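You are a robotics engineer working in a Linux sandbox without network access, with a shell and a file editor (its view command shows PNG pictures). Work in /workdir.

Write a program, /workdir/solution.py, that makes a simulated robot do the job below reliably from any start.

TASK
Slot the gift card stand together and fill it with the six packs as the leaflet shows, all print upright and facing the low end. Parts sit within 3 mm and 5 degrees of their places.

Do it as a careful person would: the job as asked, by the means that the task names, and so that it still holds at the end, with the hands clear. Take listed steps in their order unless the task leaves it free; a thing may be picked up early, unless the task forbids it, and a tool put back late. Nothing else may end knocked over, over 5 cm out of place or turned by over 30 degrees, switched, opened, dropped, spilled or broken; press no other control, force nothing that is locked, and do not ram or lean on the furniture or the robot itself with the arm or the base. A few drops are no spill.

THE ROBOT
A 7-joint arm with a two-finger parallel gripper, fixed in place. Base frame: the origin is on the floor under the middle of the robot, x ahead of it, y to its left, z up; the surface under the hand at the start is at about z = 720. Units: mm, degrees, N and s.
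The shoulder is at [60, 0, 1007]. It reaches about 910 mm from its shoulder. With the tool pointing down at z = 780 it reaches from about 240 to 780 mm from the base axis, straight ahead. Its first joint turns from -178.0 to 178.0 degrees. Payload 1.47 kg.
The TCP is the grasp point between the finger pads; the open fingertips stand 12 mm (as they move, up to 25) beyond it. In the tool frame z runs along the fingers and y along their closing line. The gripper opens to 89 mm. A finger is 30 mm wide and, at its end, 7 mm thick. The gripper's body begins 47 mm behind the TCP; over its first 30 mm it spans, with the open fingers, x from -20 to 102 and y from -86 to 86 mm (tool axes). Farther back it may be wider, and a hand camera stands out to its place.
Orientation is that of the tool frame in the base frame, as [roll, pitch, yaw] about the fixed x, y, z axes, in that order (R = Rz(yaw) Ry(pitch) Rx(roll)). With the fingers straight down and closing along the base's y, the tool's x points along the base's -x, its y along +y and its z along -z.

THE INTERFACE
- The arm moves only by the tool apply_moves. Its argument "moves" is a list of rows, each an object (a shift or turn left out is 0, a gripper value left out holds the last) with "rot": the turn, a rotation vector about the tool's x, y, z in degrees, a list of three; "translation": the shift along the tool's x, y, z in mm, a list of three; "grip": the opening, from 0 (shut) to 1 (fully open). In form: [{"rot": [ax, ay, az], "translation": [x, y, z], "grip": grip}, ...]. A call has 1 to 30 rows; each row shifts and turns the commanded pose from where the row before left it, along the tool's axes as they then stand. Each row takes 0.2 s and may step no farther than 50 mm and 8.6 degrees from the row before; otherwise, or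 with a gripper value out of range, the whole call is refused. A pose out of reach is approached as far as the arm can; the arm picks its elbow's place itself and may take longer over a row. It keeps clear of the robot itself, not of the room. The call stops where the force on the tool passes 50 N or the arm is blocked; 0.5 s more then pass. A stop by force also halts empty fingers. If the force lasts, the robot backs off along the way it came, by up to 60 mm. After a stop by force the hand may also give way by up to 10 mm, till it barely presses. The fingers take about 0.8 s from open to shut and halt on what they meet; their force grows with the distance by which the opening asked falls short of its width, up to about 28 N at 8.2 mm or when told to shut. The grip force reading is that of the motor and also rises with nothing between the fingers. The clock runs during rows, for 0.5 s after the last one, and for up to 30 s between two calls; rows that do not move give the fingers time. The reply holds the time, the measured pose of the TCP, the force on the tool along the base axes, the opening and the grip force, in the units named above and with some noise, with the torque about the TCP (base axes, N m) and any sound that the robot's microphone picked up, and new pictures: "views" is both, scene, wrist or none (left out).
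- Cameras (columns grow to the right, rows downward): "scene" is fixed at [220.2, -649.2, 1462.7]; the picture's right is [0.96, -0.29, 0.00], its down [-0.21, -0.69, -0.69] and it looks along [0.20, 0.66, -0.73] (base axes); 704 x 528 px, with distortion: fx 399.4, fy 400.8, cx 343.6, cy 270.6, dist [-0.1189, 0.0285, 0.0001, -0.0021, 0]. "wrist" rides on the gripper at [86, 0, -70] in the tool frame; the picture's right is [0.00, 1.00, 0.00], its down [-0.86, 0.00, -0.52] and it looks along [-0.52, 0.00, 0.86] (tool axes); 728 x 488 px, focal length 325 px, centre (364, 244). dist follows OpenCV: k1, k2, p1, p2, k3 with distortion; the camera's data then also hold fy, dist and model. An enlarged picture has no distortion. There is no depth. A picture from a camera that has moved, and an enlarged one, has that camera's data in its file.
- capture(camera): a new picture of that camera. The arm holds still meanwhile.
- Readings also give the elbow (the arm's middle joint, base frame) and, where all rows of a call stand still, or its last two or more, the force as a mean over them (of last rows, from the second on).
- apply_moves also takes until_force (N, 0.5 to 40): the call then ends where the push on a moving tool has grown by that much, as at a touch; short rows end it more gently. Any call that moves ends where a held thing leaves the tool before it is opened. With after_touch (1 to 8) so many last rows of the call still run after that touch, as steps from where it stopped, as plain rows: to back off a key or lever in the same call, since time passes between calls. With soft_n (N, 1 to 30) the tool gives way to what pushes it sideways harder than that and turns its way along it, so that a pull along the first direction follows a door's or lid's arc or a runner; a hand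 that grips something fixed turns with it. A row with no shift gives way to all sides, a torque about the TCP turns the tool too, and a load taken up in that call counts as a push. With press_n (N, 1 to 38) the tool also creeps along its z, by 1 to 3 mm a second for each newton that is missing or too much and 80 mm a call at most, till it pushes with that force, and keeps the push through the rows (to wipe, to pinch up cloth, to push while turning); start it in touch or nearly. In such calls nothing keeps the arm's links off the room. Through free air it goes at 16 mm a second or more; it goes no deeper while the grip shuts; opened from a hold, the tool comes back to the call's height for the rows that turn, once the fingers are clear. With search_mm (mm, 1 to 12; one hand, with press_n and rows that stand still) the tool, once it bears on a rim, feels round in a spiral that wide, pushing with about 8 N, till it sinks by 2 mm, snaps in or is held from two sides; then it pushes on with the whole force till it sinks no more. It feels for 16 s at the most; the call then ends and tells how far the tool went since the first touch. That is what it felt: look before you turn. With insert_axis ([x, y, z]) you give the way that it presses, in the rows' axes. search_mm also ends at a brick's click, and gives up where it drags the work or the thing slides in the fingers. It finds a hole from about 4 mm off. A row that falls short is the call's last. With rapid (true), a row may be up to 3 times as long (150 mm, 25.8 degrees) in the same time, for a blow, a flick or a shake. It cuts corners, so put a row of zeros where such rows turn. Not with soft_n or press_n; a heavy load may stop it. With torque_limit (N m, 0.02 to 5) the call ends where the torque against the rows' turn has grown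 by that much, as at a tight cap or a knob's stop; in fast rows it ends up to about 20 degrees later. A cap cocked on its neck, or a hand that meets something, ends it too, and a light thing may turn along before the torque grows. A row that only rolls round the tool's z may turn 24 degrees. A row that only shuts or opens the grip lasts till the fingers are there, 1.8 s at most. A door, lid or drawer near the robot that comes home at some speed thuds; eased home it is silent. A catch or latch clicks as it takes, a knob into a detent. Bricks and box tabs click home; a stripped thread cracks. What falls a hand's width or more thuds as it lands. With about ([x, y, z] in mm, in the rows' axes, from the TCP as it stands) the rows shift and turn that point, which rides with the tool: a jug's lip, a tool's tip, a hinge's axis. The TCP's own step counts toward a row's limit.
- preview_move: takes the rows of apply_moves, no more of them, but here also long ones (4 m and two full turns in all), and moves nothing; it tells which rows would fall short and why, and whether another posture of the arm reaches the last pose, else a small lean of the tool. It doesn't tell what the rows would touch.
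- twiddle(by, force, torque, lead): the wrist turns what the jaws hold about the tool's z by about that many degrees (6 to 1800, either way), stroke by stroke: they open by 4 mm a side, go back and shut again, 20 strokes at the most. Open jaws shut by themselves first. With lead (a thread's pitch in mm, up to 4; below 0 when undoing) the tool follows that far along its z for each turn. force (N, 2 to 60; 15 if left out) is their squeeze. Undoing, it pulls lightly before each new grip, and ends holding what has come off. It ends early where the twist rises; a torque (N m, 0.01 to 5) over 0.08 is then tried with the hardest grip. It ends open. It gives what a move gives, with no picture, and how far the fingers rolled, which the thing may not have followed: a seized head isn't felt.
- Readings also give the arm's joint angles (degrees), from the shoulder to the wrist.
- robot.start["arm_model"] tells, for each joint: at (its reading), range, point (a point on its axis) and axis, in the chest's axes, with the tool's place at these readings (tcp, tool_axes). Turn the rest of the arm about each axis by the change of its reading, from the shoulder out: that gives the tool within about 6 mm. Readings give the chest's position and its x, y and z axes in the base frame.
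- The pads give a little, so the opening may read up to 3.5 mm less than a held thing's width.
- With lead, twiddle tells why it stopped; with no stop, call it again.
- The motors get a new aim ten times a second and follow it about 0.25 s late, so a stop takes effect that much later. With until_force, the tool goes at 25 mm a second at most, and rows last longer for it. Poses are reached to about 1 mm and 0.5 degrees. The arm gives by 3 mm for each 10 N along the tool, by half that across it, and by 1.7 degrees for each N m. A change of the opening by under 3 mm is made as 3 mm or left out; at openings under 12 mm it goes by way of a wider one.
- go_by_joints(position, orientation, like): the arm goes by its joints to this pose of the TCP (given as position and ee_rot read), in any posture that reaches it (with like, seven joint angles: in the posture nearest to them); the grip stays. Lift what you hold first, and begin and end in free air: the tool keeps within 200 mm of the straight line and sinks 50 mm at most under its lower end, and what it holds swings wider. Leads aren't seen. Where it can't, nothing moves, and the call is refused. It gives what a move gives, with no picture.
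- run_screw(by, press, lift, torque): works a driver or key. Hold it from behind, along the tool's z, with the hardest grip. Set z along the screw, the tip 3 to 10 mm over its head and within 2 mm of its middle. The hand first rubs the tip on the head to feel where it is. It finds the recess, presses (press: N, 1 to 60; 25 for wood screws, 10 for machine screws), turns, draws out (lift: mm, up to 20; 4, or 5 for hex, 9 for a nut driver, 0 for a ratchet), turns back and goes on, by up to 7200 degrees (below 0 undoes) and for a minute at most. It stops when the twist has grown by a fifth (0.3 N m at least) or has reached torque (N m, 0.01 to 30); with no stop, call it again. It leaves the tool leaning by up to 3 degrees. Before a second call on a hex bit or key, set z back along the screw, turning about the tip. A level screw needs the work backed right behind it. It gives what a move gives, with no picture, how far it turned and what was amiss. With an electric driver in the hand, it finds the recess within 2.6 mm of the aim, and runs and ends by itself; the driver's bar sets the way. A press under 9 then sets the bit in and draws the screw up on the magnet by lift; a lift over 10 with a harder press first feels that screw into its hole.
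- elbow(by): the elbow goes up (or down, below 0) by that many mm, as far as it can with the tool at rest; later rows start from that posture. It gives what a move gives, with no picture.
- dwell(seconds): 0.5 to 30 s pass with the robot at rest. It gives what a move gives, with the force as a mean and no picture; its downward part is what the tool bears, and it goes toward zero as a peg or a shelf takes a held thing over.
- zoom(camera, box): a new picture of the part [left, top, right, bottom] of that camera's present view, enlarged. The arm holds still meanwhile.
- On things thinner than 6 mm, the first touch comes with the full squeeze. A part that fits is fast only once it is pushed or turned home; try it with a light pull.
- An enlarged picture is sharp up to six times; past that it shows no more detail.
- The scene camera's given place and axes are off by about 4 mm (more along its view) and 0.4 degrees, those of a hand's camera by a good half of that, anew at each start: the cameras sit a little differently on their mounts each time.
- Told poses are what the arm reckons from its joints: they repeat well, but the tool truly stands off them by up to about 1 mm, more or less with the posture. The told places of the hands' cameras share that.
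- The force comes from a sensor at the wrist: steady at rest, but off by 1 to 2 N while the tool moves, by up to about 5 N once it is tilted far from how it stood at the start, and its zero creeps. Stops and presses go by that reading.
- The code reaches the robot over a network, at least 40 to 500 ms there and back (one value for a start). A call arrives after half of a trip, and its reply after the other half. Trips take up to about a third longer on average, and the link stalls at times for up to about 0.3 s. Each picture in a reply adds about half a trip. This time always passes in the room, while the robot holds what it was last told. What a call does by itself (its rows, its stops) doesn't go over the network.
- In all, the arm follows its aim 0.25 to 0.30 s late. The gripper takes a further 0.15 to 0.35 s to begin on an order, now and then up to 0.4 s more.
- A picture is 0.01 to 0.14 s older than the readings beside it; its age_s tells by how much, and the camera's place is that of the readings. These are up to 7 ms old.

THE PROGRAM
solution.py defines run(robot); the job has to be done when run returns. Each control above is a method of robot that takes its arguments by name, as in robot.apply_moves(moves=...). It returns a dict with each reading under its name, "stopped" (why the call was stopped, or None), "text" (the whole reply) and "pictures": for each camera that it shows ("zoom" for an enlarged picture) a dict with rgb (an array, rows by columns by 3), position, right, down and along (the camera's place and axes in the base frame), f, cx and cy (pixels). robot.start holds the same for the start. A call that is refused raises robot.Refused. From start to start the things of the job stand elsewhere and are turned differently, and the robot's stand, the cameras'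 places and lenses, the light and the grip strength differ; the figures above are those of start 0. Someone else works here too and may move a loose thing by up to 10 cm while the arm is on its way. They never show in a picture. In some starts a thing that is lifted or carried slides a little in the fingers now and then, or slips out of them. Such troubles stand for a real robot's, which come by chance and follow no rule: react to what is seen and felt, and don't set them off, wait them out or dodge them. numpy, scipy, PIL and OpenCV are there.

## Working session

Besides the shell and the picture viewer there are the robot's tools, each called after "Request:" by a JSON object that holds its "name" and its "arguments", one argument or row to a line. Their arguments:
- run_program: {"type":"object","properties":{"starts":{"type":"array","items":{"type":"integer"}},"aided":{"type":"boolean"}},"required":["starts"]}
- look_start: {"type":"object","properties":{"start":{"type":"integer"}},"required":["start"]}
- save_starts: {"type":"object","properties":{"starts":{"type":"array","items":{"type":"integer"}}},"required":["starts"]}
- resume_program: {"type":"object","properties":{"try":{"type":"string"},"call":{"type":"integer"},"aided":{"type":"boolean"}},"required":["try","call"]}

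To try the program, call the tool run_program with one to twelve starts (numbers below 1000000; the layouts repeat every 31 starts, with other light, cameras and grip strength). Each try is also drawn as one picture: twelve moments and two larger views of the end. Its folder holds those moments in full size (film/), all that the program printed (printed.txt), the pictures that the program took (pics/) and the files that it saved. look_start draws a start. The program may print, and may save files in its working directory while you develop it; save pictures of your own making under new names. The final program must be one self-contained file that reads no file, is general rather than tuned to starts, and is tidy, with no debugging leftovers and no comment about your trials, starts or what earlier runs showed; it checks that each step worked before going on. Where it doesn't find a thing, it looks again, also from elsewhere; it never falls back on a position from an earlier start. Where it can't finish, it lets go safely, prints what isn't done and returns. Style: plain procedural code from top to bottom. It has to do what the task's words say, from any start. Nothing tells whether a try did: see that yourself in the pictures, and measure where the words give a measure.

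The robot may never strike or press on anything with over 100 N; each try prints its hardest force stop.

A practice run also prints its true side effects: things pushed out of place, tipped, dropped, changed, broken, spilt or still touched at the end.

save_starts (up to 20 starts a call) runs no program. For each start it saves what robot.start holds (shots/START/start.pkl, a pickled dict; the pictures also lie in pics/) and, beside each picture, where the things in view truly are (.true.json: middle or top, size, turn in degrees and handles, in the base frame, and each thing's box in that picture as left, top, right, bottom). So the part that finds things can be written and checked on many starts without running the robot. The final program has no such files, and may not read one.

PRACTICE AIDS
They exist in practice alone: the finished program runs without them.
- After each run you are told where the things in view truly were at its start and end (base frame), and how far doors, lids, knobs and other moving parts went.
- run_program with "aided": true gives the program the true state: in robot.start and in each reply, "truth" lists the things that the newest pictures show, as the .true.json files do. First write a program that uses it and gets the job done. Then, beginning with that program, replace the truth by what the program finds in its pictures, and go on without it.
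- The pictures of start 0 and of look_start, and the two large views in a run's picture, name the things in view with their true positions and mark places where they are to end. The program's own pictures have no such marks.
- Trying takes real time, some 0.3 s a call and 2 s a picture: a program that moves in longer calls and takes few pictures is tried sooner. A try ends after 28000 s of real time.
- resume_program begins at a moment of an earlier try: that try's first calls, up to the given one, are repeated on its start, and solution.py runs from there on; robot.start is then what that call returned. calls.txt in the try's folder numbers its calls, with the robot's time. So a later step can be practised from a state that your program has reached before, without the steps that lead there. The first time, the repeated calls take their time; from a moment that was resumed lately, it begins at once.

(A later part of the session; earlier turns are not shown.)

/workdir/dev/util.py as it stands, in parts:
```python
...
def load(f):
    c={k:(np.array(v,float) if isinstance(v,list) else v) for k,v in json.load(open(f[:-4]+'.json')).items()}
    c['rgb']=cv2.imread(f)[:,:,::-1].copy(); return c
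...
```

```bash
cd /workdir; ls; ls dev runs; cat dev/common.py; cat dev/util.py; cat dev/efit.py
```

```text
dev
pics
runs
shots
solution.py
start0
dev:
a.png
b.png
c.png
common.py
efit.py
f1.py
f2.py
h1.py
leaf.py
lg.py
m0.png
m1.png
mont.py
o1.py
survey.py
survey.txt
survey2.py
util.py

runs:
002_start1
004_start0
005_start0
006_start0
007_start0
008_start0
009_start0
010_start0
010_start3
010_start5
010_start7
import numpy as np, cv2, json
from scipy.spatial.transform import Rotation as Rot
S={}
def pose(r):
    return np.array(r['position'],float), Rot.from_euler('xyz',r['ee_rot'],degrees=True).as_matrix()
def goto(robot,p,R,grip=None,views='none'):
    p=np.array(p,float)
    p0,R0=pose(S['r'])
    rv=Rot.from_matrix(R0.T@R).as_rotvec()
    n=int(max(1,np.ceil(np.linalg.norm(p-p0)/45),np.ceil(np.degrees(np.linalg.norm(rv))/8)))
    rows=[];Rc=R0
    for i in range(n):
        rows.append({'rot':list(np.degrees(rv)/n),'translation':list(Rc.T@(p-p0)/n)})
        if grip is not None: rows[-1]['grip']=grip
        Rc=Rc@Rot.from_rotvec(rv/n).as_matrix()
    rows+=[{},{}]
    for i in range(0,len(rows),30):
        S['r']=robot.apply_moves(moves=rows[i:i+30])
    print(S['r']['text'])
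    return S['r']
def down(yaw,tilt=0):
    return Rot.from_euler('z',yaw,degrees=True).as_matrix()@np.diag([-1.,1,-1])@Rot.from_euler('y',tilt,degrees=True).as_matrix()
def proj(c,P):
    d=np.atleast_2d(P)-c['position']
    z=d@c['along']
    return np.c_[c['cx']+c['f']*(d@c['right'])/z,c['cy']+c['f']*(d@c['down'])/z]
def zoomat(robot,c,P,k):
    u,v=proj(c,np.array(P,float))[0]
    w,h=728/k/2,488/k/2
    u=min(max(u,w),728-w);v=min(max(v,h),488-h)
    return robot.zoom(camera='wrist',box=[int(u-w),int(v-h),int(u+w),int(v+h)])
def fk(q):
    m=S['arm']; R=np.eye(3); t=np.array([0,0,1007.]); pts=[];ax=[]
    for i in range(7):
        a=np.array(m['axis'][i]);a=a/np.linalg.norm(a);p=np.array(m['point'][i])
        pts.append(R@p+t);ax.append(R@a)
        Q=Rot.from_rotvec(a*np.radians(q[i]-m['at'][i])).as_matrix()
        t=t+R@(p-Q@p);R=R@Q
    return R@np.array(m['tcp'])+t,R@np.array(m['tool_axes']).T,np.array(pts),np.array(ax)
def ik(p,R):
    p=np.array(p,float)
    az=np.degrees(np.arctan2(p[1],p[0]-60))
    yaw=np.degrees(np.arctan2(-R[1,1]*0-R[0,1],R[1,1]))
    q=np.array([az,0,0,90,0,90,(az-yaw+180+180)%360-180.])
    for it in range(100):
        P,Q,pts,ax=fk(q)
        e=np.r_[p-P,300*Rot.from_matrix(R@Q.T).as_rotvec()]
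        J=np.vstack([np.cross(ax,P-pts).T,300*ax.T]); J[:,2]=0
        dq=J.T@np.linalg.solve(J@J.T+100*np.eye(6),e)
        q+=np.degrees(dq)*min(1,0.3/max(1e-9,abs(dq).max()))
        if np.linalg.norm(e)<0.01:break
    q[6]=(q[6]+180)%360-180
    return q,np.linalg.norm(e)
def gj(robot,p,R):
    q,e=ik(p,R); print('ik',q.round(1),e)
    S['r']=robot.go_by_joints(position=list(map(float,p)),orientation=list(Rot.from_matrix(R).as_euler('xyz',degrees=True)),like=list(np.clip(q,-174,174)))
    print(S['r']['text'])
def camview(target,yaw,tilt,dist,up=8):
    R=down(yaw,tilt)
    a=np.radians(31.2-up); d=R@np.array([-np.sin(a),0,np.cos(a)])
    return np.array(target)-dist*d-R@np.array([86,0,-70.]),R
def short(r):
    return f"t {r['t']} p {r['position']} r {r['ee_rot']} F {r.get('mean force',r['contact_force'])} T {r['ft_torque']} w {r['grip_width']} g {r['gripper_force']} stop {r['stopped']} | "+' | '.join(l for l in r['text'].split('\n') if not l.startswith(('t:','position','ee_rot','contact','mean f','ft_','grip','joint','elbow','chest')))
def err(p,R):
    p0,R0=pose(S['r']); return (p-p0).round(2),np.degrees(Rot.from_matrix(R@R0.T).as_rotvec()).round(2)
def mv(robot,p,R,grip=None,step=45,rest=2,**kw):
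    p=np.array(p,float)
    p0,R0=pose(S['r'])
    rv=Rot.from_matrix(R0.T@R).as_rotvec()
    n=int(max(1,np.ceil(np.linalg.norm(p-p0)/step),np.ceil(np.degrees(np.linalg.norm(rv))/8)))
    rows=[];Rc=R0
    for i in range(n):
        rows.append({'rot':list(np.degrees(rv)/n),'translation':list(Rc.T@(p-p0)/n)})
        if grip is not None: rows[-1]['grip']=grip
        Rc=Rc@Rot.from_rotvec(rv/n).as_matrix()
    rows+=[{}]*rest
    for i in range(0,len(rows),30):
        S['r']=robot.apply_moves(moves=rows[i:i+30],**kw)
        if S['r']['stopped']: break
    print(short(S['r']),'err',*err(p,R))
def grip(robot,w):
    S['r']=robot.apply_moves(moves=[{'grip':w/89},{},{}]); print('grip',w,short(S['r']))
def truth(r,name):
    for t in r.get('truth',[]):
        if name in t['name']: print('    ',t['name'],t['centre'],t['yaw'],t['tilt'])
def shot(robot,*boxes):
    r=robot.capture(camera='wrist')
    for b in boxes: robot.zoom(camera='wrist',box=b)
    return r
def cm(robot,p,R,step=45,rest=1,**kw):
    p=np.array(p,float)
    p0,R0=S['cmd']
    rv=Rot.from_matrix(R0.T@R).as_rotvec()
    n=int(max(1,np.ceil(np.linalg.norm(p-p0)/step),np.ceil(np.degrees(np.linalg.norm(rv))/8)))
    rows=[];Rc=R0
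    for i in range(n):
        rows.append({'rot':list(np.degrees(rv)/n),'translation':list(Rc.T@(p-p0)/n)})
        Rc=Rc@Rot.from_rotvec(rv/n).as_matrix()
    rows+=[{}]*rest
    S['cmd']=(p,R)
    for i in range(0,len(rows),30):
        S['r']=robot.apply_moves(moves=rows[i:i+30],**kw)
        if S['r']['stopped'] or 'out of reach' in S['r']['text']: S['cmd']=pose(S['r']);break
    print(short(S['r']),'err',*err(p,R))
    return S['r']['stopped']
def rz(a): return Rot.from_euler('z',a,degrees=True).as_matrix()
import json,cv2,numpy as np,glob,re
from scipy.spatial.transform import Rotation as Rot
def load(f):
    c={k:(np.array(v,float) if isinstance(v,list) else v) for k,v in json.load(open(f[:-4]+'.json')).items()}
    c['rgb']=cv2.imread(f)[:,:,::-1].copy(); return c
def proj(c,P):
    d=np.atleast_2d(P)-c['position']
    z=d@c['along']; x=(d@c['right'])/z; y=(d@c['down'])/z
    if 'dist' in c:
        k1,k2,p1,p2,k3=c['dist']; r=x*x+y*y; g=1+k1*r+k2*r*r+k3*r**3
        x,y=x*g+2*p1*x*y+p2*(r+2*x*x),y*g+p1*(r+2*y*y)+2*p2*x*y
    return np.c_[c['cx']+c['f']*x,c['cy']+c.get('fy',c['f'])*y]
def ortho(c,o,ex,ey,xr,yr,s,grid=10):
    X,Y=np.meshgrid(np.arange(xr[0],xr[1],1/s),np.arange(yr[1],yr[0],-1/s))
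    P=np.array(o)+X.reshape(-1,1)*np.array(ex)+Y.reshape(-1,1)*np.array(ey)
    m=(proj(c,P)-0.5).reshape(*X.shape,2).astype(np.float32)
    im=cv2.remap(np.ascontiguousarray(c['rgb'][:,:,::-1]),m[...,0],m[...,1],cv2.INTER_CUBIC)
    if grid:
        for x in range(int(np.ceil(xr[0]/grid))*grid,int(xr[1]),grid):
            px=int(round((x-xr[0])*s)); im[::4,px]=(0,0,255); cv2.putText(im,str(x),(px+1,10),0,0.35,(255,255,255),1)
        for y in range(int(np.ceil(yr[0]/grid+1e-6))*grid,int(yr[1]),grid):
            py=int(round((yr[1]-y)*s)); im[py,::4]=(0,0,255); cv2.putText(im,str(y),(0,py-2),0,0.35,(255,255,255),1)
    return im
from util import *
from scipy.optimize import least_squares
from scipy.ndimage import map_coordinates
def fix(c,m):
    A=np.c_[c['right'],c['down'],c['along']]
    B=A@Rot.from_rotvec(np.radians(m[3:6])).as_matrix()
    d=dict(c); d['position']=c['position']+A@m[:3]; d['right'],d['down'],d['along']=B.T
    if len(m)>6: d['f']=c['f']*(1+m[6]/100)
    return d
def hidden(eye,P,boxes,shr=0.3):
    h=np.zeros(len(P),bool); d=eye-P
    d=np.where(abs(d)<1e-9,1e-9,d)
    for lo,hi in boxes:
        t0=(np.array(lo)+shr-P)/d;t1=(np.array(hi)-shr-P)/d
        a=np.minimum(t0,t1).max(1);b=np.maximum(t0,t1).min(1)
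        h|=(a<b)&(b>0)&(a<1)
    return h
def boxedges(lo,hi,bottom=False):
    E=[]
    for z in ([lo[2],hi[2]] if bottom else [hi[2]]):
        for y in (lo[1],hi[1]): E.append(([lo[0],y,z],[hi[0],y,z]))
        for x in (lo[0],hi[0]): E.append(([x,lo[1],z],[x,hi[1],z]))
    for x in (lo[0],hi[0]):
        for y in (lo[1],hi[1]): E.append(([x,y,lo[2]],[x,y,hi[2]]))
    return E
def search(c,P,Q,R):
    if 'L' not in c: c['L']=cv2.GaussianBlur(np.log(c['rgb'].astype(np.float32)+12),(0,0),0.7)
    p=proj(c,P);t=proj(c,Q)-p;t/=np.linalg.norm(t,axis=1)[:,None]+1e-9;n=np.c_[-t[:,1],t[:,0]]
    s=np.arange(-R-1,R+1.01,0.5)
    prof=0
    for a in (-2,0,2):
        xy=(p[:,None]+n[:,None]*s[None,:,None]+a*t[:,None]-0.5).astype(np.float32)
        prof=prof+cv2.remap(c['L'],xy[...,0],xy[...,1],cv2.INTER_LINEAR,borderMode=cv2.BORDER_REPLICATE)/3
    g=np.linalg.norm(prof[:,2:]-prof[:,:-2],axis=2); s=s[1:-1]
    pk=(g[:,1:-1]>=g[:,2:])&(g[:,1:-1]>=g[:,:-2])
    sc=np.where(pk,np.sqrt(g[:,1:-1])*np.exp(-0.5*(s[1:-1]/R)**2),0)
    k=sc.argmax(1)+1;i=np.arange(len(k))
    a,b,d=g[i,k-1],g[i,k],g[i,k+1]
    off=s[k]+0.5*np.clip(0.5*(a-d)/(a-2*b+d-1e-9),-1,1)
    H,W=c['rgb'].shape[:2]
    ok=(b>0.03)&(sc.max(1)>0)&(p[:,0]>R)&(p[:,0]<W-R)&(p[:,1]>R)&(p[:,1]<H-R)
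    return p+n*off[:,None],n,ok
def fit(views,model,x0,free,radii,m0=None,fitm=True,step=2.5,prior=None,verbose=True):
    names=list(free); x=dict(x0); m=np.zeros(6) if m0 is None else np.array(m0)
    for R in radii:
        E,B,o,A=model(x); E=np.array(E,float)
        idx=[];fr=[]
        for k,e in enumerate(E):
            L=np.linalg.norm(e[1]-e[0]); n=max(1,int((L-2)/step))
            idx+=[k]*n; fr+=list((1+(np.arange(n)+0.5)/n*(L-2))/L) if L>2 else [0.5]
        idx=np.array(idx);fr=np.array(fr)[:,None]
        def pts(x):
            E,B,o,A=model(x);E=np.array(E,float)
            return E[idx,0]*(1-fr)+E[idx,1]*fr,E[idx,1]-E[idx,0],B,o,A
        L,T,B,o,A=pts(x); obs=[]
        for c in views:
            d=fix(c,m); vis=~hidden((d['position']-o)@A,L,B)
            q,n,ok=search(d,L@A.T+o,(L+T*0.01)@A.T+o,R); c['L']=d['L']
            ok&=vis; obs.append((ok,q[ok],n[ok]))
        def res(v):
            y=dict(x); y.update(zip(names,v)); mm=v[len(names):] if fitm else m
            L,T,B,o,A=pts(y); W=L@A.T+o
            r=[((proj(fix(c,mm),W[ok])-q)*n).sum(1) for c,(ok,q,n) in zip(views,obs)]
            return np.concatenate(r+[0.3*(v[:len(names)]-[x0[k] for k in names])])
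        v=np.r_[[x[k] for k in names],m if fitm else []]
        s=least_squares(res,v,loss='cauchy',f_scale=max(0.6,R/6),max_nfev=12,diff_step=None,x_scale='jac')
        x.update(zip(names,s.x)); m=s.x[len(names):] if fitm else m
        if verbose: print(R,len(s.fun),np.median(abs(s.fun)).round(3),m.round(2))
    return x,m
def draw(c,model,x,m):
    E,B,o,A=model(x); d=fix(c,m); im=cv2.resize(np.ascontiguousarray(c['rgb'][:,:,::-1]),None,fx=2,fy=2,interpolation=cv2.INTER_CUBIC)
    for a,b in E:
        a=np.array(a,float);b=np.array(b,float);L=a+np.linspace(0,1,max(2,int(np.linalg.norm(b-a))))[:,None]*(b-a)
        L=L[~hidden((d['position']-o)@A,L,B)]
        for u,v in proj(d,L@A.T+o)*2:
            if 0<u<im.shape[1]-1 and 0<v<im.shape[0]-1: im[int(v),int(u)]=(0,0,255)
    return im
```

View /workdir/start0/pics/000_scene.png

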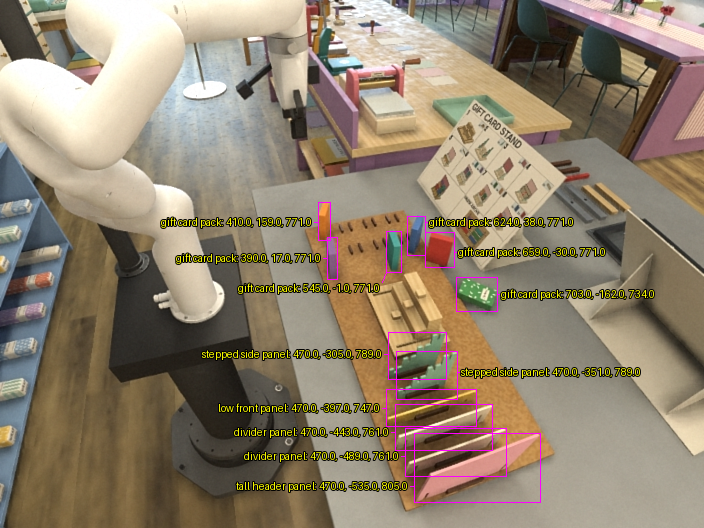

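View /workdir/start0/pics/000_wrist.png

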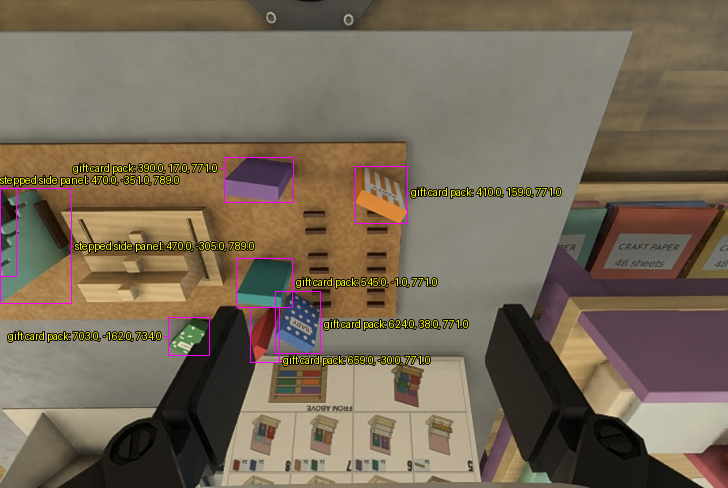

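```bash
cd /workdir; sed -n '/^def run/,$p' solution.py; cat dev/f1.py; cat dev/survey2.py; python3 dev/survey2.py | head -60; ls shots/0 shots/0/pics; cat shots/0/pics/*wrist.true.json | head -c 2500
```

```text
def run(robot):
    S['r']=robot.start; S['arm']=robot.start['arm_model']
    T=robot.start['truth']; P=[t for t in T if 'panel' in t['name']]
    yaw=P[0]['yaw']; K=rz(yaw); u,v,z=K.T
    o=np.mean([t['centre'] for t in P],0)-245*u+40*v; o[2]=745
    W=lambda *a:o+K@np.array(a,float)
    print('kit',o,yaw)
    def look(tag,*b):
        r=robot.capture(camera='wrist')
        for bb in b: robot.zoom(camera='wrist',box=bb)
        print('  ',tag,[(t['name'][:4],*(K.T@(np.array(t['centre'])-o)).round().astype(int).tolist(),round(t['yaw']-yaw),t['tilt']) for t in r['truth']])
    gj(robot,W(100,-40,300),down(yaw+90)); S['cmd']=pose(S['r'])
    grip(robot,24); look('start')
    for name,hu,gv,top,dest,tilt in (('s',130,33,104,(-74,0,8),0),('s',176,33,104,(74,0,8),0),('h',360,-15,136,(0,39,72),-15),('d',314,-15,48,(0,13,44),-10),('d',268,-15,48,(0,-13,16),-5),('f',222,-15,20,(0,-39,16),0)):
        print('PART',name)
        R=down(yaw+90,tilt); g=W(hu,-40+gv,top-(27 if name=='s' else -4 if name=='f' else 2))
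        cm(robot,[*g[:2],max(g[2]+60,930)],R)
        cm(robot,g+25*z,R); cm(robot,g,R,step=10,until_force=10)
        grip(robot,0); look('gripped',[182,0,546,244])
        if cm(robot,g+25*z,R,step=8): look('lost');return
        Q=np.eye(3) if name=='s' else rz(90)
        c=W(hu,-40,0); d=W(*dest)+Q@(g-c)
        hz=d[2]+(75 if name=='s' else 110 if name!='h' else 80)
        if name!='s':
            if cm(robot,g+(75*z if name=='h' else 80*z),R):look('lost');return
            mid=g+(75*z)-60*u-60*v; mid[2]=hz if name=='h' else g[2]+120
            if cm(robot,mid,R):look('lost');return
        else:
            if cm(robot,[*g[:2],hz+55],R):look('lost');return
        look('lifted')
        if cm(robot,[*d[:2],hz+(55 if name=='s' else 0)],Q@R):look('lost');return
        up=14 if name=='s' else 34 if name=='f' else 62
        if cm(robot,d+up*z,Q@R):look('lost');return
        look('hover',[182,0,546,244])
        cm(robot,d-2*z,Q@R,step=2,until_force=8)
        look('down')
        grip(robot,20)
        cm(robot,d+60*z,Q@R)
        look('placed')
        cm(robot,[*d[:2],1020],Q@R)
        cm(robot,W(130,-80,280),down(yaw+120))
from efit import *
import sys
V=[load(f) for f in sorted(glob.glob('../runs/006_start0/pics/*zoom.png'))[:9]]+[load('../runs/004_start0/pics/010_zoom.png')]
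def model(x):
    B=[([-x['hx'],-x['hy'],-16],[x['hx'],x['hy'],0]),([-x['sx'],x['a0'],0],[x['sx'],x['a1'],x['h1']]),([-x['sx'],x['b0'],0],[x['sx'],x['b1'],x['h2']])]
    E=boxedges(*B[0])[:4]+boxedges(*B[1])+boxedges(*B[2])
    for y,z in ((x['c0'],0),(x['c1'],x['h1']),(x['c2'],x['h2'])):
        B.append(([-x['bx'],y-x['by'],z],[x['bx'],y+x['by'],z+x['bh']])); 
        if x['blocks']: E+=boxedges(*B[-1])[:4]
    for s in (-1,1): E+=boxedges([s*x['gx']-x['gw'],x['gc']-x['gy'],0],[s*x['gx']+x['gw'],x['gc']+x['gy'],0])[:4]
    return E,B,np.array([x['x'],x['y'],x['z']]),Rot.from_euler('zyx',[x['yaw'],x['p'],x['r']],degrees=True).as_matrix()
x=dict(x=510,y=-175,z=745,yaw=-90,p=0,r=0,hx=95,hy=64,sx=68,a0=-12,a1=14,b0=15,b1=46,h1=28,h2=56,c0=-26,c1=0,c2=26,bx=9,by=9,bh=12,gx=74,gw=3.5,gy=53.5,gc=0,blocks=0)
x,m=fit(V,model,x,['x','y','z','yaw'],[25,18,12,8])
print(x)
x['blocks']=1
x,m=fit(V,model,x,[k for k in x if k not in('blocks','hx')],[8,5,4,3,2],m0=m)
print({k:round(float(v),2) for k,v in x.items()})
cv2.imwrite('a.png',np.vstack([draw(V[i],model,x,m) for i in (0,9)]))
x,m=fit(V,model,x,[k for k in x if k not in('blocks',)],[2,2],m0=np.r_[m,0])
print({k:round(float(v),2) for k,v in x.items()})
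import pickle,json,numpy as np,cv2
for s in range(34):
    d=pickle.load(open(f'shots/{s}/start.pkl','rb'))
    th={}
    for c in ('scene','wrist'):
        for t in json.load(open(f'shots/{s}/pics/000_{c}.true.json'))['things']:
            th[(t['name'],tuple(t['centre']))]=t
    T=list(th.values())
    side=[t for t in T if t['name']=='stepped side panel']
    hd=[t for t in T if t['name'].startswith('tall')][0]
    yaw=side[0]['yaw']; a=np.radians(yaw)
    u=np.array([np.cos(a),np.sin(a)]); v=np.array([-u[1],u[0]])
    o=np.array(side[0]['centre'][:2])-130*u+40*v
    print('S',s,'jig',o.round(),yaw, 'r',np.hypot(*o).round(), end=' | ')
    for t in T:
        r=np.array(t['centre'][:2])-o
        if t['name'].startswith('gift'): print(f"({r@u:.0f},{r@v:.0f},{t['centre'][2]:.0f} y{(t['yaw']-yaw+180)%360-180:.0f} t{t['tilt']})",end=' ')
    print()
    print('      ',[(t['name'][:3],round((np.array(t['centre'][:2])-o)@u),round((np.array(t['centre'][:2])-o)@v),round(t['yaw']-yaw)%360) for t in T if not t['name'].startswith('gift')]) if s<4 or s>30 else 0
names=set()
for s in range(34):
    for c in ('scene','wrist'):
        for t in json.load(open(f'shots/{s}/pics/000_{c}.true.json'))['things']: names.add((t['name'],tuple(t['size']),tuple(t.keys())))
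for n in names: print(n)
ims=[cv2.resize(pickle.load(open(f'shots/{s}/start.pkl','rb'))['pictures']['scene']['rgb'][:,:,::-1],(440,330),interpolation=cv2.INTER_AREA) for s in range(32)]
for k in range(2):
    cv2.imwrite(f'dev/m{k}.png',np.vstack([np.hstack(ims[16*k+4*i:16*k+4*i+4]) for i in range(4)]))
S 0 jig [ 510. -175.] -90.0 r 539.0 | (-145,149,771 y-129 t0) (-213,114,771 y-41 t0) (-334,-100,771 y-27 t0) (-13,193,734 y-44 t94) (-192,-120,771 y171 t0) (-174,35,771 y172 t0) 
       [('ste', 130, -40, 0), ('ste', 176, -40, 0), ('low', 222, -40, 270), ('div', 268, -40, 270), ('div', 314, -40, 270), ('tal', 360, -40, 270)]
S 1 jig [449. 413.] -45.0 r 610.0 | (-106,93,771 y12 t0) (-429,-3,729 y-46 t90) (-188,-77,771 y155 t0) (-137,17,771 y83 t0) (-303,-122,771 y167 t0) (-286,63,771 y-61 t0) 
       [('ste', 130, -40, 0), ('ste', 175, -40, 0), ('low', 222, -40, 270), ('div', 267, -40, 270), ('div', 314, -40, 270), ('tal', 359, -40, 270)]
S 2 jig [449. 343.] -45.0 r 565.0 | (-183,94,771 y92 t0) (-318,147,771 y-168 t0) (-342,-138,771 y45 t0) (-258,191,762 y4 t0) (-151,-111,771 y105 t0) (-290,35,771 y24 t0) 
       [('ste', 130, -40, 0), ('ste', 176, -41, 0), ('low', 222, -40, 270), ('div', 268, -41, 270), ('div', 315, -41, 270), ('tal', 360, -41, 270), ('ste', 0, 0, 0), ('car', 0, 0, 0)]
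S 3 jig [510. -75.] -90.0 r 515.0 | (-231,147,771 y62 t0) (-93,149,771 y-19 t0) (-134,-118,771 y131 t0) (-395,61,762 y-102 t0) (-290,-63,771 y-9 t0) (-157,42,771 y-166 t0) 
       [('ste', 130, -40, 0), ('ste', 176, -40, 0), ('low', 222, -40, 270), ('div', 268, -40, 270), ('div', 314, -40, 270), ('tal', 360, -40, 270), ('ste', 0, 0, 0), ('car', 0, 0, 0)]
S 4 jig [413. 378.] -45.0 r 560.0 | (-171,-19,771 y58 t0) (-137,63,771 y-78 t0) (-144,-97,771 y86 t0) (-62,140,771 y120 t0) (-238,-112,771 y150 t0) (-200,148,771 y-147 t0) 
S 5 jig [510. -25.] -90.0 r 511.0 | (-72,106,771 y63 t0) (-291,88,771 y-84 t0) (-212,-112,771 y-56 t0) (-196,168,762 y169 t0) (-323,-105,771 y-58 t0) (-178,66,771 y50 t0) 
S 6 jig [555. 307.] -45.0 r 635.0 | (-250,195,734 y-127 t93) (-166,14,771 y-150 t0) (-333,-137,771 y-24 t0) (-117,112,771 y97 t0) (-151,-56,771 y-20 t0) (-426,-18,729 y103 t90) 
S 7 jig [510. -75.] -90.0 r 515.0 | (-287,20,771 y-154 t0) (-158,112,771 y-172 t0) (-325,-92,771 y-87 t0) (-60,129,771 y101 t0) (-146,-54,771 y131 t0) (-286,210,729 y149 t90) 
S 8 jig [ 510. -175.] -90.0 r 539.0 | (-330,148,771 y161 t0) (20,124,771 y-38 t0) (-286,-104,771 y43 t0) (-291,64,771 y-170 t0) (-202,-43,771 y-21 t0) (-169,139,771 y-11 t0) 
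S 9 jig [555. 307.] -45.0 r 635.0 | (-85,206,729 y-178 t90) (-139,13,771 y74 t0) (-70,-127,771 y-152 t0) (-161,125,771 y129 t0) (-248,-136,771 y-143 t0) (-388,101,762 y106 t0) 
S 10 jig [590. 272.] -45.0 r 650.0 | (-154,14,771 y-83 t0) (-83,118,771 y-2 t0) (-233,-125,771 y-77 t0) (-361,120,771 y-89 t0) (-180,-90,771 y-98 t0) (-218,150,771 y136 t0) 
S 11 jig [510. -75.] -90.0 r 515.0 | (-189,208,762 y-39 t0) (-52,188,734 y53 t94) (-145,-97,771 y-145 t0) (-385,207,762 y-28 t0) (-424,-73,729 y-48 t90) (-163,30,771 y20 t0) 
S 12 jig [510. -75.] -90.0 r 515.0 | (-129,79,771 y96 t0) (-193,205,762 y77 t0) (-338,-103,771 y-172 t0) (-363,-28,771 y99 t0) (-134,-115,771 y163 t0) (-274,125,771 y-135 t0) 
S 13 jig [ 510. -125.] -90.0 r 525.0 | (-210,204,762 y-17 t0) (20,105,771 y-47 t0) (-149,-57,771 y88 t0) (-383,166,762 y-147 t0) (-301,-136,771 y-87 t0) (-105,196,762 y-5 t0) 
S 14 jig [519. 272.] -45.0 r 586.0 | (-229,190,762 y-121 t0) (-142,128,771 y-27 t0) (-173,-138,771 y44 t0) (-200,49,771 y-99 t0) (-24,-132,771 y-107 t0) (-328,205,729 y10 t90) 
S 15 jig [ 510. -175.] -90.0 r 539.0 | (-75,126,771 y155 t0) (-16,148,771 y-93 t0) (-284,-51,771 y97 t0) (-225,198,729 y-54 t90) (3,-91,771 y-12 t0) (-366,25,771 y72 t0) 
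S 16 jig [510. -75.] -90.0 r 515.0 | (-190,37,771 y86 t0) (-158,124,771 y-152 t0) (-395,-47,762 y94 t0) (-243,200,729 y134 t90) (-277,-92,771 y-84 t0) (18,146,771 y-11 t0) 
S 17 jig [449. 343.] -45.0 r 565.0 | (-217,166,762 y-170 t0) (-13,162,762 y177 t0) (-417,-17,733 y-149 t90) (-394,48,767 y171 t12) (-295,-82,771 y33 t0) (-144,82,771 y-162 t0) 
S 18 jig [449. 343.] -45.0 r 565.0 | (-138,109,771 y109 t0) (-166,29,771 y-81 t0) (-158,-97,771 y-12 t0) (-424,116,729 y129 t90) (-26,-135,771 y82 t0) (-260,207,729 y-19 t90) 
S 19 jig [ 510. -175.] -90.0 r 539.0 | (-292,58,771 y26 t0) (-223,144,771 y-85 t0) (-177,-96,771 y140 t0) (-131,139,771 y-61 t0) (-332,-124,771 y-12 t0) (-215,60,771 y167 t0) 
S 20 jig [ 510. -175.] -90.0 r 539.0 | (-202,132,771 y-68 t0) (-316,194,729 y64 t90) (-223,-123,771 y-84 t0) (-82,114,771 y-175 t0) (-88,-122,771 y-22 t0) (-358,137,771 y63 t0) 
S 21 jig [484. 307.] -45.0 r 574.0 | (-304,77,771 y-67 t0) (-166,56,771 y76 t0) (-431,-64,729 y98 t90) (-185,143,771 y-34 t0) (-116,-135,771 y-65 t0) (-105,128,771 y-37 t0) 
S 22 jig [ 510. -175.] -90.0 r 539.0 | (-418,150,734 y-135 t90) (-87,143,771 y146 t0) (-140,-83,771 y71 t0) (-329,173,762 y-157 t0) (-54,-108,771 y114 t0) (-276,-20,771 y-74 t0) 
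S 23 jig [519. 343.] -45.0 r 623.0 | (-173,113,771 y129 t0) (-143,-26,771 y-124 t0) (-209,-104,771 y15 t0) (-63,108,771 y164 t0) (-131,-127,771 y-116 t0) (-284,82,771 y-126 t0) 
S 24 jig [449. 413.] -45.0 r 610.0 | (-171,-32,771 y78 t0) (-52,197,734 y-138 t94) (-318,-116,771 y175 t0) (-283,46,771 y49 t0) (-122,-128,771 y80 t0) (-88,129,771 y-4 t0) 
S 25 jig [449. 413.] -45.0 r 610.0 | (-413,41,734 y146 t93) (-206,112,771 y-46 t0) (-263,-132,771 y100 t0) (-277,73,771 y161 t0) (-181,-81,771 y22 t0) (-182,13,771 y97 t0) 
S 26 jig [484. 378.] -45.0 r 615.0 | (-105,95,771 y-175 t0) (-366,-14,771 y-71 t0) (-424,-94,729 y-109 t90) (-276,202,762 y110 t0) (-207,-108,771 y90 t0) (-192,4,771 y117 t0) 
S 27 jig [484. 307.] -45.0 r 574.0 | (-365,21,771 y112 t0) (-195,-32,771 y-83 t0) (-306,-97,771 y121 t0) (-78,118,771 y-68 t0) (-387,-97,762 y-85 t0) (-147,51,771 y167 t0) 
S 28 jig [ 510. -175.] -90.0 r 539.0 | (-436,10,729 y-106 t90) (-395,148,762 y-148 t0) (-359,-84,771 y-86 t0) (-255,207,729 y-161 t90) (-142,-90,771 y36 t0) (2,117,771 y-135 t0) 
S 29 jig [555. 237.] -45.0 r 604.0 | (-189,12,771 y56 t0) (-163,194,762 y141 t0) (-327,-101,771 y178 t0) (-289,97,771 y160 t0) (-181,-48,771 y12 t0) (-186,94,771 y165 t0) 
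S 30 jig [484. 307.] -45.0 r 574.0 | (-349,-7,771 y-14 t0) (1,135,771 y15 t0) (-57,-133,771 y-133 t0) (-74,90,771 y7 t0) (-338,-95,771 y179 t0) (-128,98,771 y-87 t0) 
S 31 jig [ 510. -175.] -90.0 r 539.0 | (-145,149,771 y-129 t0) (-213,114,771 y-41 t0) (-334,-100,771 y-27 t0) (-13,193,734 y-44 t94) (-192,-120,771 y171 t0) (-174,35,771 y172 t0) 
       [('ste', 130, -40, 0), ('ste', 176, -40, 0), ('low', 222, -40, 270), ('div', 268, -40, 270), ('div', 314, -40, 270), ('tal', 360, -40, 270), ('ste', 0, 0, 0), ('car', 0, 0, 0)]
S 32 jig [449. 413.] -45.0 r 610.0 | (-106,93,771 y12 t0) (-429,-3,729 y-47 t90) (-188,-77,771 y155 t0) (-137,17,771 y83 t0) (-303,-122,771 y167 t0) (-286,63,771 y-61 t0) 
       [('ste', 130, -40, 0), ('ste', 175, -40, 0), ('low', 222, -40, 270), ('div', 267, -40, 270), ('div', 314, -40, 270), ('tal', 359, -40, 270), ('ste', -1, 0, 0), ('car', -1, 0, 0)]
S 33 jig [449. 343.] -45.0 r 565.0 | (-183,94,771 y92 t0) (-318,147,771 y-168 t0) (-342,-138,771 y45 t0) (-258,191,762 y4 t0) (-151,-111,771 y105 t0) (-290,35,771 y24 t0) 
       [('ste', 130, -40, 0), ('ste', 176, -41, 0), ('low', 222, -40, 270), ('div', 268, -41, 270), ('div', 315, -41, 270), ('tal', 360, -41, 270), ('ste', 0, 0, 0), ('car', 0, 0, 0)]
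('low front panel', (180.0, 4.0, 36.0), ('name', 'centre', 'size', 'yaw', 'tilt', 'foot_top_z', 'box'))
('gift card pack', (58.0, 18.0, 85.0), ('name', 'centre', 'size', 'yaw', 'tilt', 'foot_top_z'))
('card stand leaflet', (420.0, 193.0, 265.0), ('name', 'centre', 'size', 'yaw', 'tilt', 'foot_top_z', 'box'))
('card stand kit board', (740.0, 300.0, 25.0), ('name', 'centre', 'size', 'yaw', 'tilt', 'foot_top_z', 'box'))
('divider panel', (180.0, 4.0, 64.0), ('name', 'centre', 'size', 'yaw', 'tilt', 'foot_top_z'))
('stepped stand base', (190.0, 128.0, 84.0), ('name', 'centre', 'size', 'yaw', 'tilt', 'foot_top_z', 'box'))
('tall header panel', (180.0, 4.0, 152.0), ('name', 'centre', 'size', 'yaw', 'tilt', 'foot_top_z'))
('stepped side panel', (4.0, 104.0, 120.0), ('name', 'centre', 'size', 'yaw', 'tilt', 'foot_top_z'))
('tall header panel', (180.0, 4.0, 152.0), ('name', 'centre', 'size', 'yaw', 'tilt', 'foot_top_z', 'box'))
('stepped side panel', (4.0, 104.0, 120.0), ('name', 'centre', 'size', 'yaw', 'tilt', 'foot_top_z', 'box'))
('low front panel', (180.0, 4.0, 36.0), ('name', 'centre', 'size', 'yaw', 'tilt', 'foot_top_z'))
('divider panel', (180.0, 4.0, 64.0), ('name', 'centre', 'size', 'yaw', 'tilt', 'foot_top_z', 'box'))
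('gift card pack', (58.0, 18.0, 85.0), ('name', 'centre', 'size', 'yaw', 'tilt', 'foot_top_z', 'box'))
shots/0:
pics
start.pkl

shots/0/pics:
000_scene.json
000_scene.png
000_scene.true.json
000_wrist.json
000_wrist.png
000_wrist.true.json
{"time_s": 0.0, "things": [{"name": "stepped side panel", "centre": [470.0, -305.0, 789.0], "size": [4.0, 104.0, 120.0], "yaw": -90.0, "tilt": 0, "foot_top_z": [729.0, 849.0], "box": [0, 188, 71, 303]}, {"name": "stepped side panel", "centre": [470.0, -351.0, 789.0], "size": [4.0, 104.0, 120.0], "yaw": -90.0, "tilt": 0, "foot_top_z": [729.0, 849.0], "box": [0, 188, 16, 276]}, {"name": "low front panel", "centre": [470.0, -397.0, 747.0], "size": [180.0, 4.0, 36.0], "yaw": 180.0, "tilt": 0, "foot_top_z": [729.0, 765.0]}, {"name": "divider panel", "centre": [470.0, -443.0, 761.0], "size": [180.0, 4.0, 64.0], "yaw": 180.0, "tilt": 0, "foot_top_z": [729.0, 793.0]}, {"name": "divider panel", "centre": [470.0, -489.0, 761.0], "size": [180.0, 4.0, 64.0], "yaw": 180.0, "tilt": 0, "foot_top_z": [729.0, 793.0]}, {"name": "tall header panel", "centre": [470.0, -535.0, 805.0], "size": [180.0, 4.0, 152.0], "yaw": 180.0, "tilt": 0, "foot_top_z": [729.0, 881.0]}, {"name": "gift card pack", "centre": [659.0, -30.0, 771.0], "size": [58.0, 18.0, 85.0], "yaw": 141.0, "tilt": 0, "foot_top_z": [729.0, 814.0], "box": [250, 307, 279, 362]}, {"name": "gift card pack", "centre": [624.0, 38.0, 771.0], "size": [58.0, 18.0, 85.0], "yaw": -131.0, "tilt": 0, "foot_top_z": [729.0, 814.0], "box": [275, 291, 320, 353]}, {"name": "gift card pack", "centre": [410.0, 159.0, 771.0], "size": [58.0, 18.0, 85.0], "yaw": -117.0, "tilt": 0, "foot_top_z": [729.0, 814.0], "box": [355, 166, 407, 223]}, {"name": "gift card pack", "centre": [703.0, -162.0, 734.0], "size": [58.0, 18.0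, 85.0], "yaw": -134.0, "tilt": 94, "foot_top_z": [720.0, 748.0], "box": [168, 317, 209, 355]}, {"name": "gift card pack", "centre": [390.0, 17.0, 771.0], "size": [58.0, 18.0, 85.0], "yaw": 81.0, "tilt": 0, "foot_top_z": [729.0, 814.0], "box": [224, 157, 293, 202]}, {"name": "gift card pack", "centre": [545.0, -1.0, 771.0], "size": [58.0, 18.0, 85.0], "yaw": 82.0, "tilt": 0, "foot_top_z": [729.0, 814.0], "box": [236, 258, 292, 307]}]}
```

```bash
cd /workdir; python3 -c "
import pickle
s=pickle.load(open('shots/0/start.pkl','rb'))
for k,v in s.items():
    if k=='pictures':
        for n,c in v.items(): print(n,{a:(b if a!='rgb' else b.shape) for a,b in c.items()})
    else: print(k,v)
"; ls runs/007_start0/pics | head -100; cat dev/mont.py
```

```text
stopped None
text t: 0.0
position: [348.4, 139.8, 1072.6]
ee_rot: [-180.0, 0.0, -180.0]
contact_force: [0.0, 0.0, 0.0]
ft_torque: [0.0, 0.0, 0.0]
grip_width: 88.8
gripper_force: 0.0
joint angles: [60.5, -35.0, -25.0, 127.5, -14.1, 85.0, -139.1]
elbow: [15.9, -123.0, 1273.9]
chest position: [-0.0, -0.0, 1007.2]
chest axes: [[1.0, 0.0, 0.0], [0.0, 1.0, 0.0], [0.0, 0.0, 1.0]]
t 0.0
position [348.4, 139.8, 1072.6]
ee_rot [-180.0, 0.0, -180.0]
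contact_force [0.0, 0.0, 0.0]
ft_torque [0.0, 0.0, 0.0]
grip_width 88.8
gripper_force 0.0
joint angles [60.5, -35.0, -25.0, 127.5, -14.1, 85.0, -139.1]
elbow [15.9, -123.0, 1273.9]
chest position [-0.0, -0.0, 1007.2]
chest axes [[1.0, 0.0, 0.0], [0.0, 1.0, 0.0], [0.0, 0.0, 1.0]]
scene {'position': array([ 220.2, -649.2, 1462.7]), 'right': array([ 0.9581, -0.2864,  0.    ]), 'down': array([-0.2078, -0.695 , -0.6883]), 'along': array([ 0.1972,  0.6595, -0.7254]), 'f': 399.4, 'cx': 343.6, 'cy': 270.6, 'fy': 400.8, 'dist': array([-1.189e-01,  2.850e-02,  1.000e-04, -2.100e-03,  0.000e+00]), 'model': 'radial', 'age_s': 0.068, 'rgb': (528, 704, 3)}
wrist {'position': array([ 262.1,  140.2, 1143.8]), 'right': array([ 0.0015,  1.    , -0.0018]), 'down': array([ 8.552e-01, -2.000e-04,  5.182e-01]), 'along': array([ 0.5182, -0.0024, -0.8552]), 'f': 324.9, 'cx': 364.0, 'cy': 244.0, 'age_s': 0.048, 'rgb': (488, 728, 3)}
arm_model {'at': [60.52, -35.01, -24.96, 127.55, -14.09, 85.04, -139.12], 'range': [[-175.0, 175.0], [-116.0, 118.0], [-175.0, 175.0], [-3.0, 181.0], [-175.0, 175.0], [-95.0, 178.0], [-175.0, 175.0]], 'point': [[60.0, 0.0, 0.0], [60.0, 0.0, 0.0], [-22.7, -146.3, 240.0], [15.8, -123.3, 267.3], [290.9, 90.1, 312.5], [290.9, 90.1, 312.5], [348.4, 139.9, 215.5]], 'axis': [[0.0, 0.0, 1.0], [-0.8706, 0.4921, 0.0], [-0.2823, -0.4994, 0.8191], [-0.6192, 0.747, 0.2421], [0.753, 0.6523, -0.0868], [-0.6548, 0.7558, -0.0004], [0.0, -0.0005, -1.0]], 'slides': [False, False, False, False, False, False, False], 'tcp': [348.4, 139.8, 65.7], 'tool_axes': [[-1.0, -0.0003, 0.0], [-0.0003, 1.0, -0.0005], [0.0, -0.0005, -1.0]]}
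000_scene.json
000_scene.png
000_wrist.json
000_wrist.png
018_wrist.json
018_wrist.png
021_wrist.json
021_wrist.png
024_wrist.json
024_wrist.png
025_zoom.json
025_zoom.png
026_zoom.json
026_zoom.png
027_zoom.json
027_zoom.png
035_wrist.json
035_wrist.png
036_zoom.json
036_zoom.png
047_wrist.json
047_wrist.png
048_zoom.json
048_zoom.png
056_wrist.json
056_wrist.png
057_zoom.json
057_zoom.png
import sys,cv2,numpy as np
# usage: mont.py out cols rot(0/1) scale files...
out,cols,rot,sc=sys.argv[1],int(sys.argv[2]),int(sys.argv[3]),float(sys.argv[4])
ims=[]
for f in sys.argv[5:]:
    im=cv2.imread(f)
    if rot: im=im[::-1,::-1]
    im=cv2.resize(im,None,fx=sc,fy=sc,interpolation=cv2.INTER_AREA if sc<1 else cv2.INTER_CUBIC).copy()
    cv2.putText(im,f.split('/')[-1][:-4],(3,14),0,0.5,(0,255,255),1)
    ims.append(im)
h=max(i.shape[0] for i in ims);w=max(i.shape[1] for i in ims)
rows=(len(ims)+cols-1)//cols
M=np.zeros((rows*h,cols*w,3),np.uint8)
for k,i in enumerate(ims): M[k//cols*h:k//cols*h+i.shape[0],k%cols*w:k%cols*w+i.shape[1]]=i
cv2.imwrite(out,M)
```

```bash
cd /workdir; python3 dev/mont.py dev/a.png 3 1 0.7 runs/007_start0/pics/0{18,21,24}_wrist.png runs/007_start0/pics/0{25,26,27}_zoom.png runs/007_start0/pics/035_wrist.png runs/007_start0/pics/036_zoom.png runs/007_start0/pics/047_wrist.png; ls runs/010_start5/pics runs/010_start5/film runs/004_start0/pics
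```

```text
runs/004_start0/pics:
000_scene.json
000_scene.png
000_wrist.json
000_wrist.png
002_wrist.json
002_wrist.png
003_zoom.json
003_zoom.png
004_zoom.json
004_zoom.png
005_zoom.json
005_zoom.png
006_zoom.json
006_zoom.png
009_wrist.json
009_wrist.png
010_zoom.json
010_zoom.png
012_wrist.json
012_wrist.png
015_wrist.json
015_wrist.png
016_zoom.json
016_zoom.png
018_wrist.json
018_wrist.png
019_zoom.json
019_zoom.png
020_zoom.json
020_zoom.png
021_zoom.json
021_zoom.png
022_zoom.json
022_zoom.png

runs/010_start5/film:
00_0s.png
01_17s.png
02_29s.png
03_46s.png
04_58s.png
05_77s.png
06_91s.png
07_109s.png
08_122s.png
09_147s.png
10_164s.png
11_184s.png

runs/010_start5/pics:
000_scene.json
000_scene.png
000_wrist.json
000_wrist.png
004_wrist.json
004_wrist.png
010_wrist.json
010_wrist.png
011_zoom.json
011_zoom.png
015_wrist.json
015_wrist.png
019_wrist.json
019_wrist.png
020_zoom.json
020_zoom.png
022_wrist.json
022_wrist.png
026_wrist.json
026_wrist.png
035_wrist.json
035_wrist.png
036_zoom.json
036_zoom.png
040_wrist.json
040_wrist.png
043_wrist.json
043_wrist.png
044_zoom.json
044_zoom.png
047_wrist.json
047_wrist.png
050_wrist.json
050_wrist.png
059_wrist.json
059_wrist.png
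060_zoom.json
060_zoom.png
065_wrist.json
065_wrist.png
069_wrist.json
069_wrist.png
070_zoom.json
070_zoom.png
074_wrist.json
074_wrist.png
078_wrist.json
078_wrist.png
087_wrist.json
087_wrist.png
088_zoom.json
088_zoom.png
093_wrist.json
093_wrist.png
096_wrist.json
096_wrist.png
097_zoom.json
097_zoom.png
100_wrist.json
100_wrist.png
103_wrist.json
103_wrist.png
112_wrist.json
112_wrist.png
113_zoom.json
113_zoom.png
118_wrist.json
118_wrist.png
121_wrist.json
121_wrist.png
122_zoom.json
122_zoom.png
125_wrist.json
125_wrist.png
128_wrist.json
128_wrist.png
136_wrist.json
136_wrist.png
137_zoom.json
137_zoom.png
142_wrist.json
142_wrist.png
146_wrist.json
146_wrist.png
147_zoom.json
147_zoom.png
149_wrist.json
149_wrist.png
152_wrist.json
152_wrist.png
```

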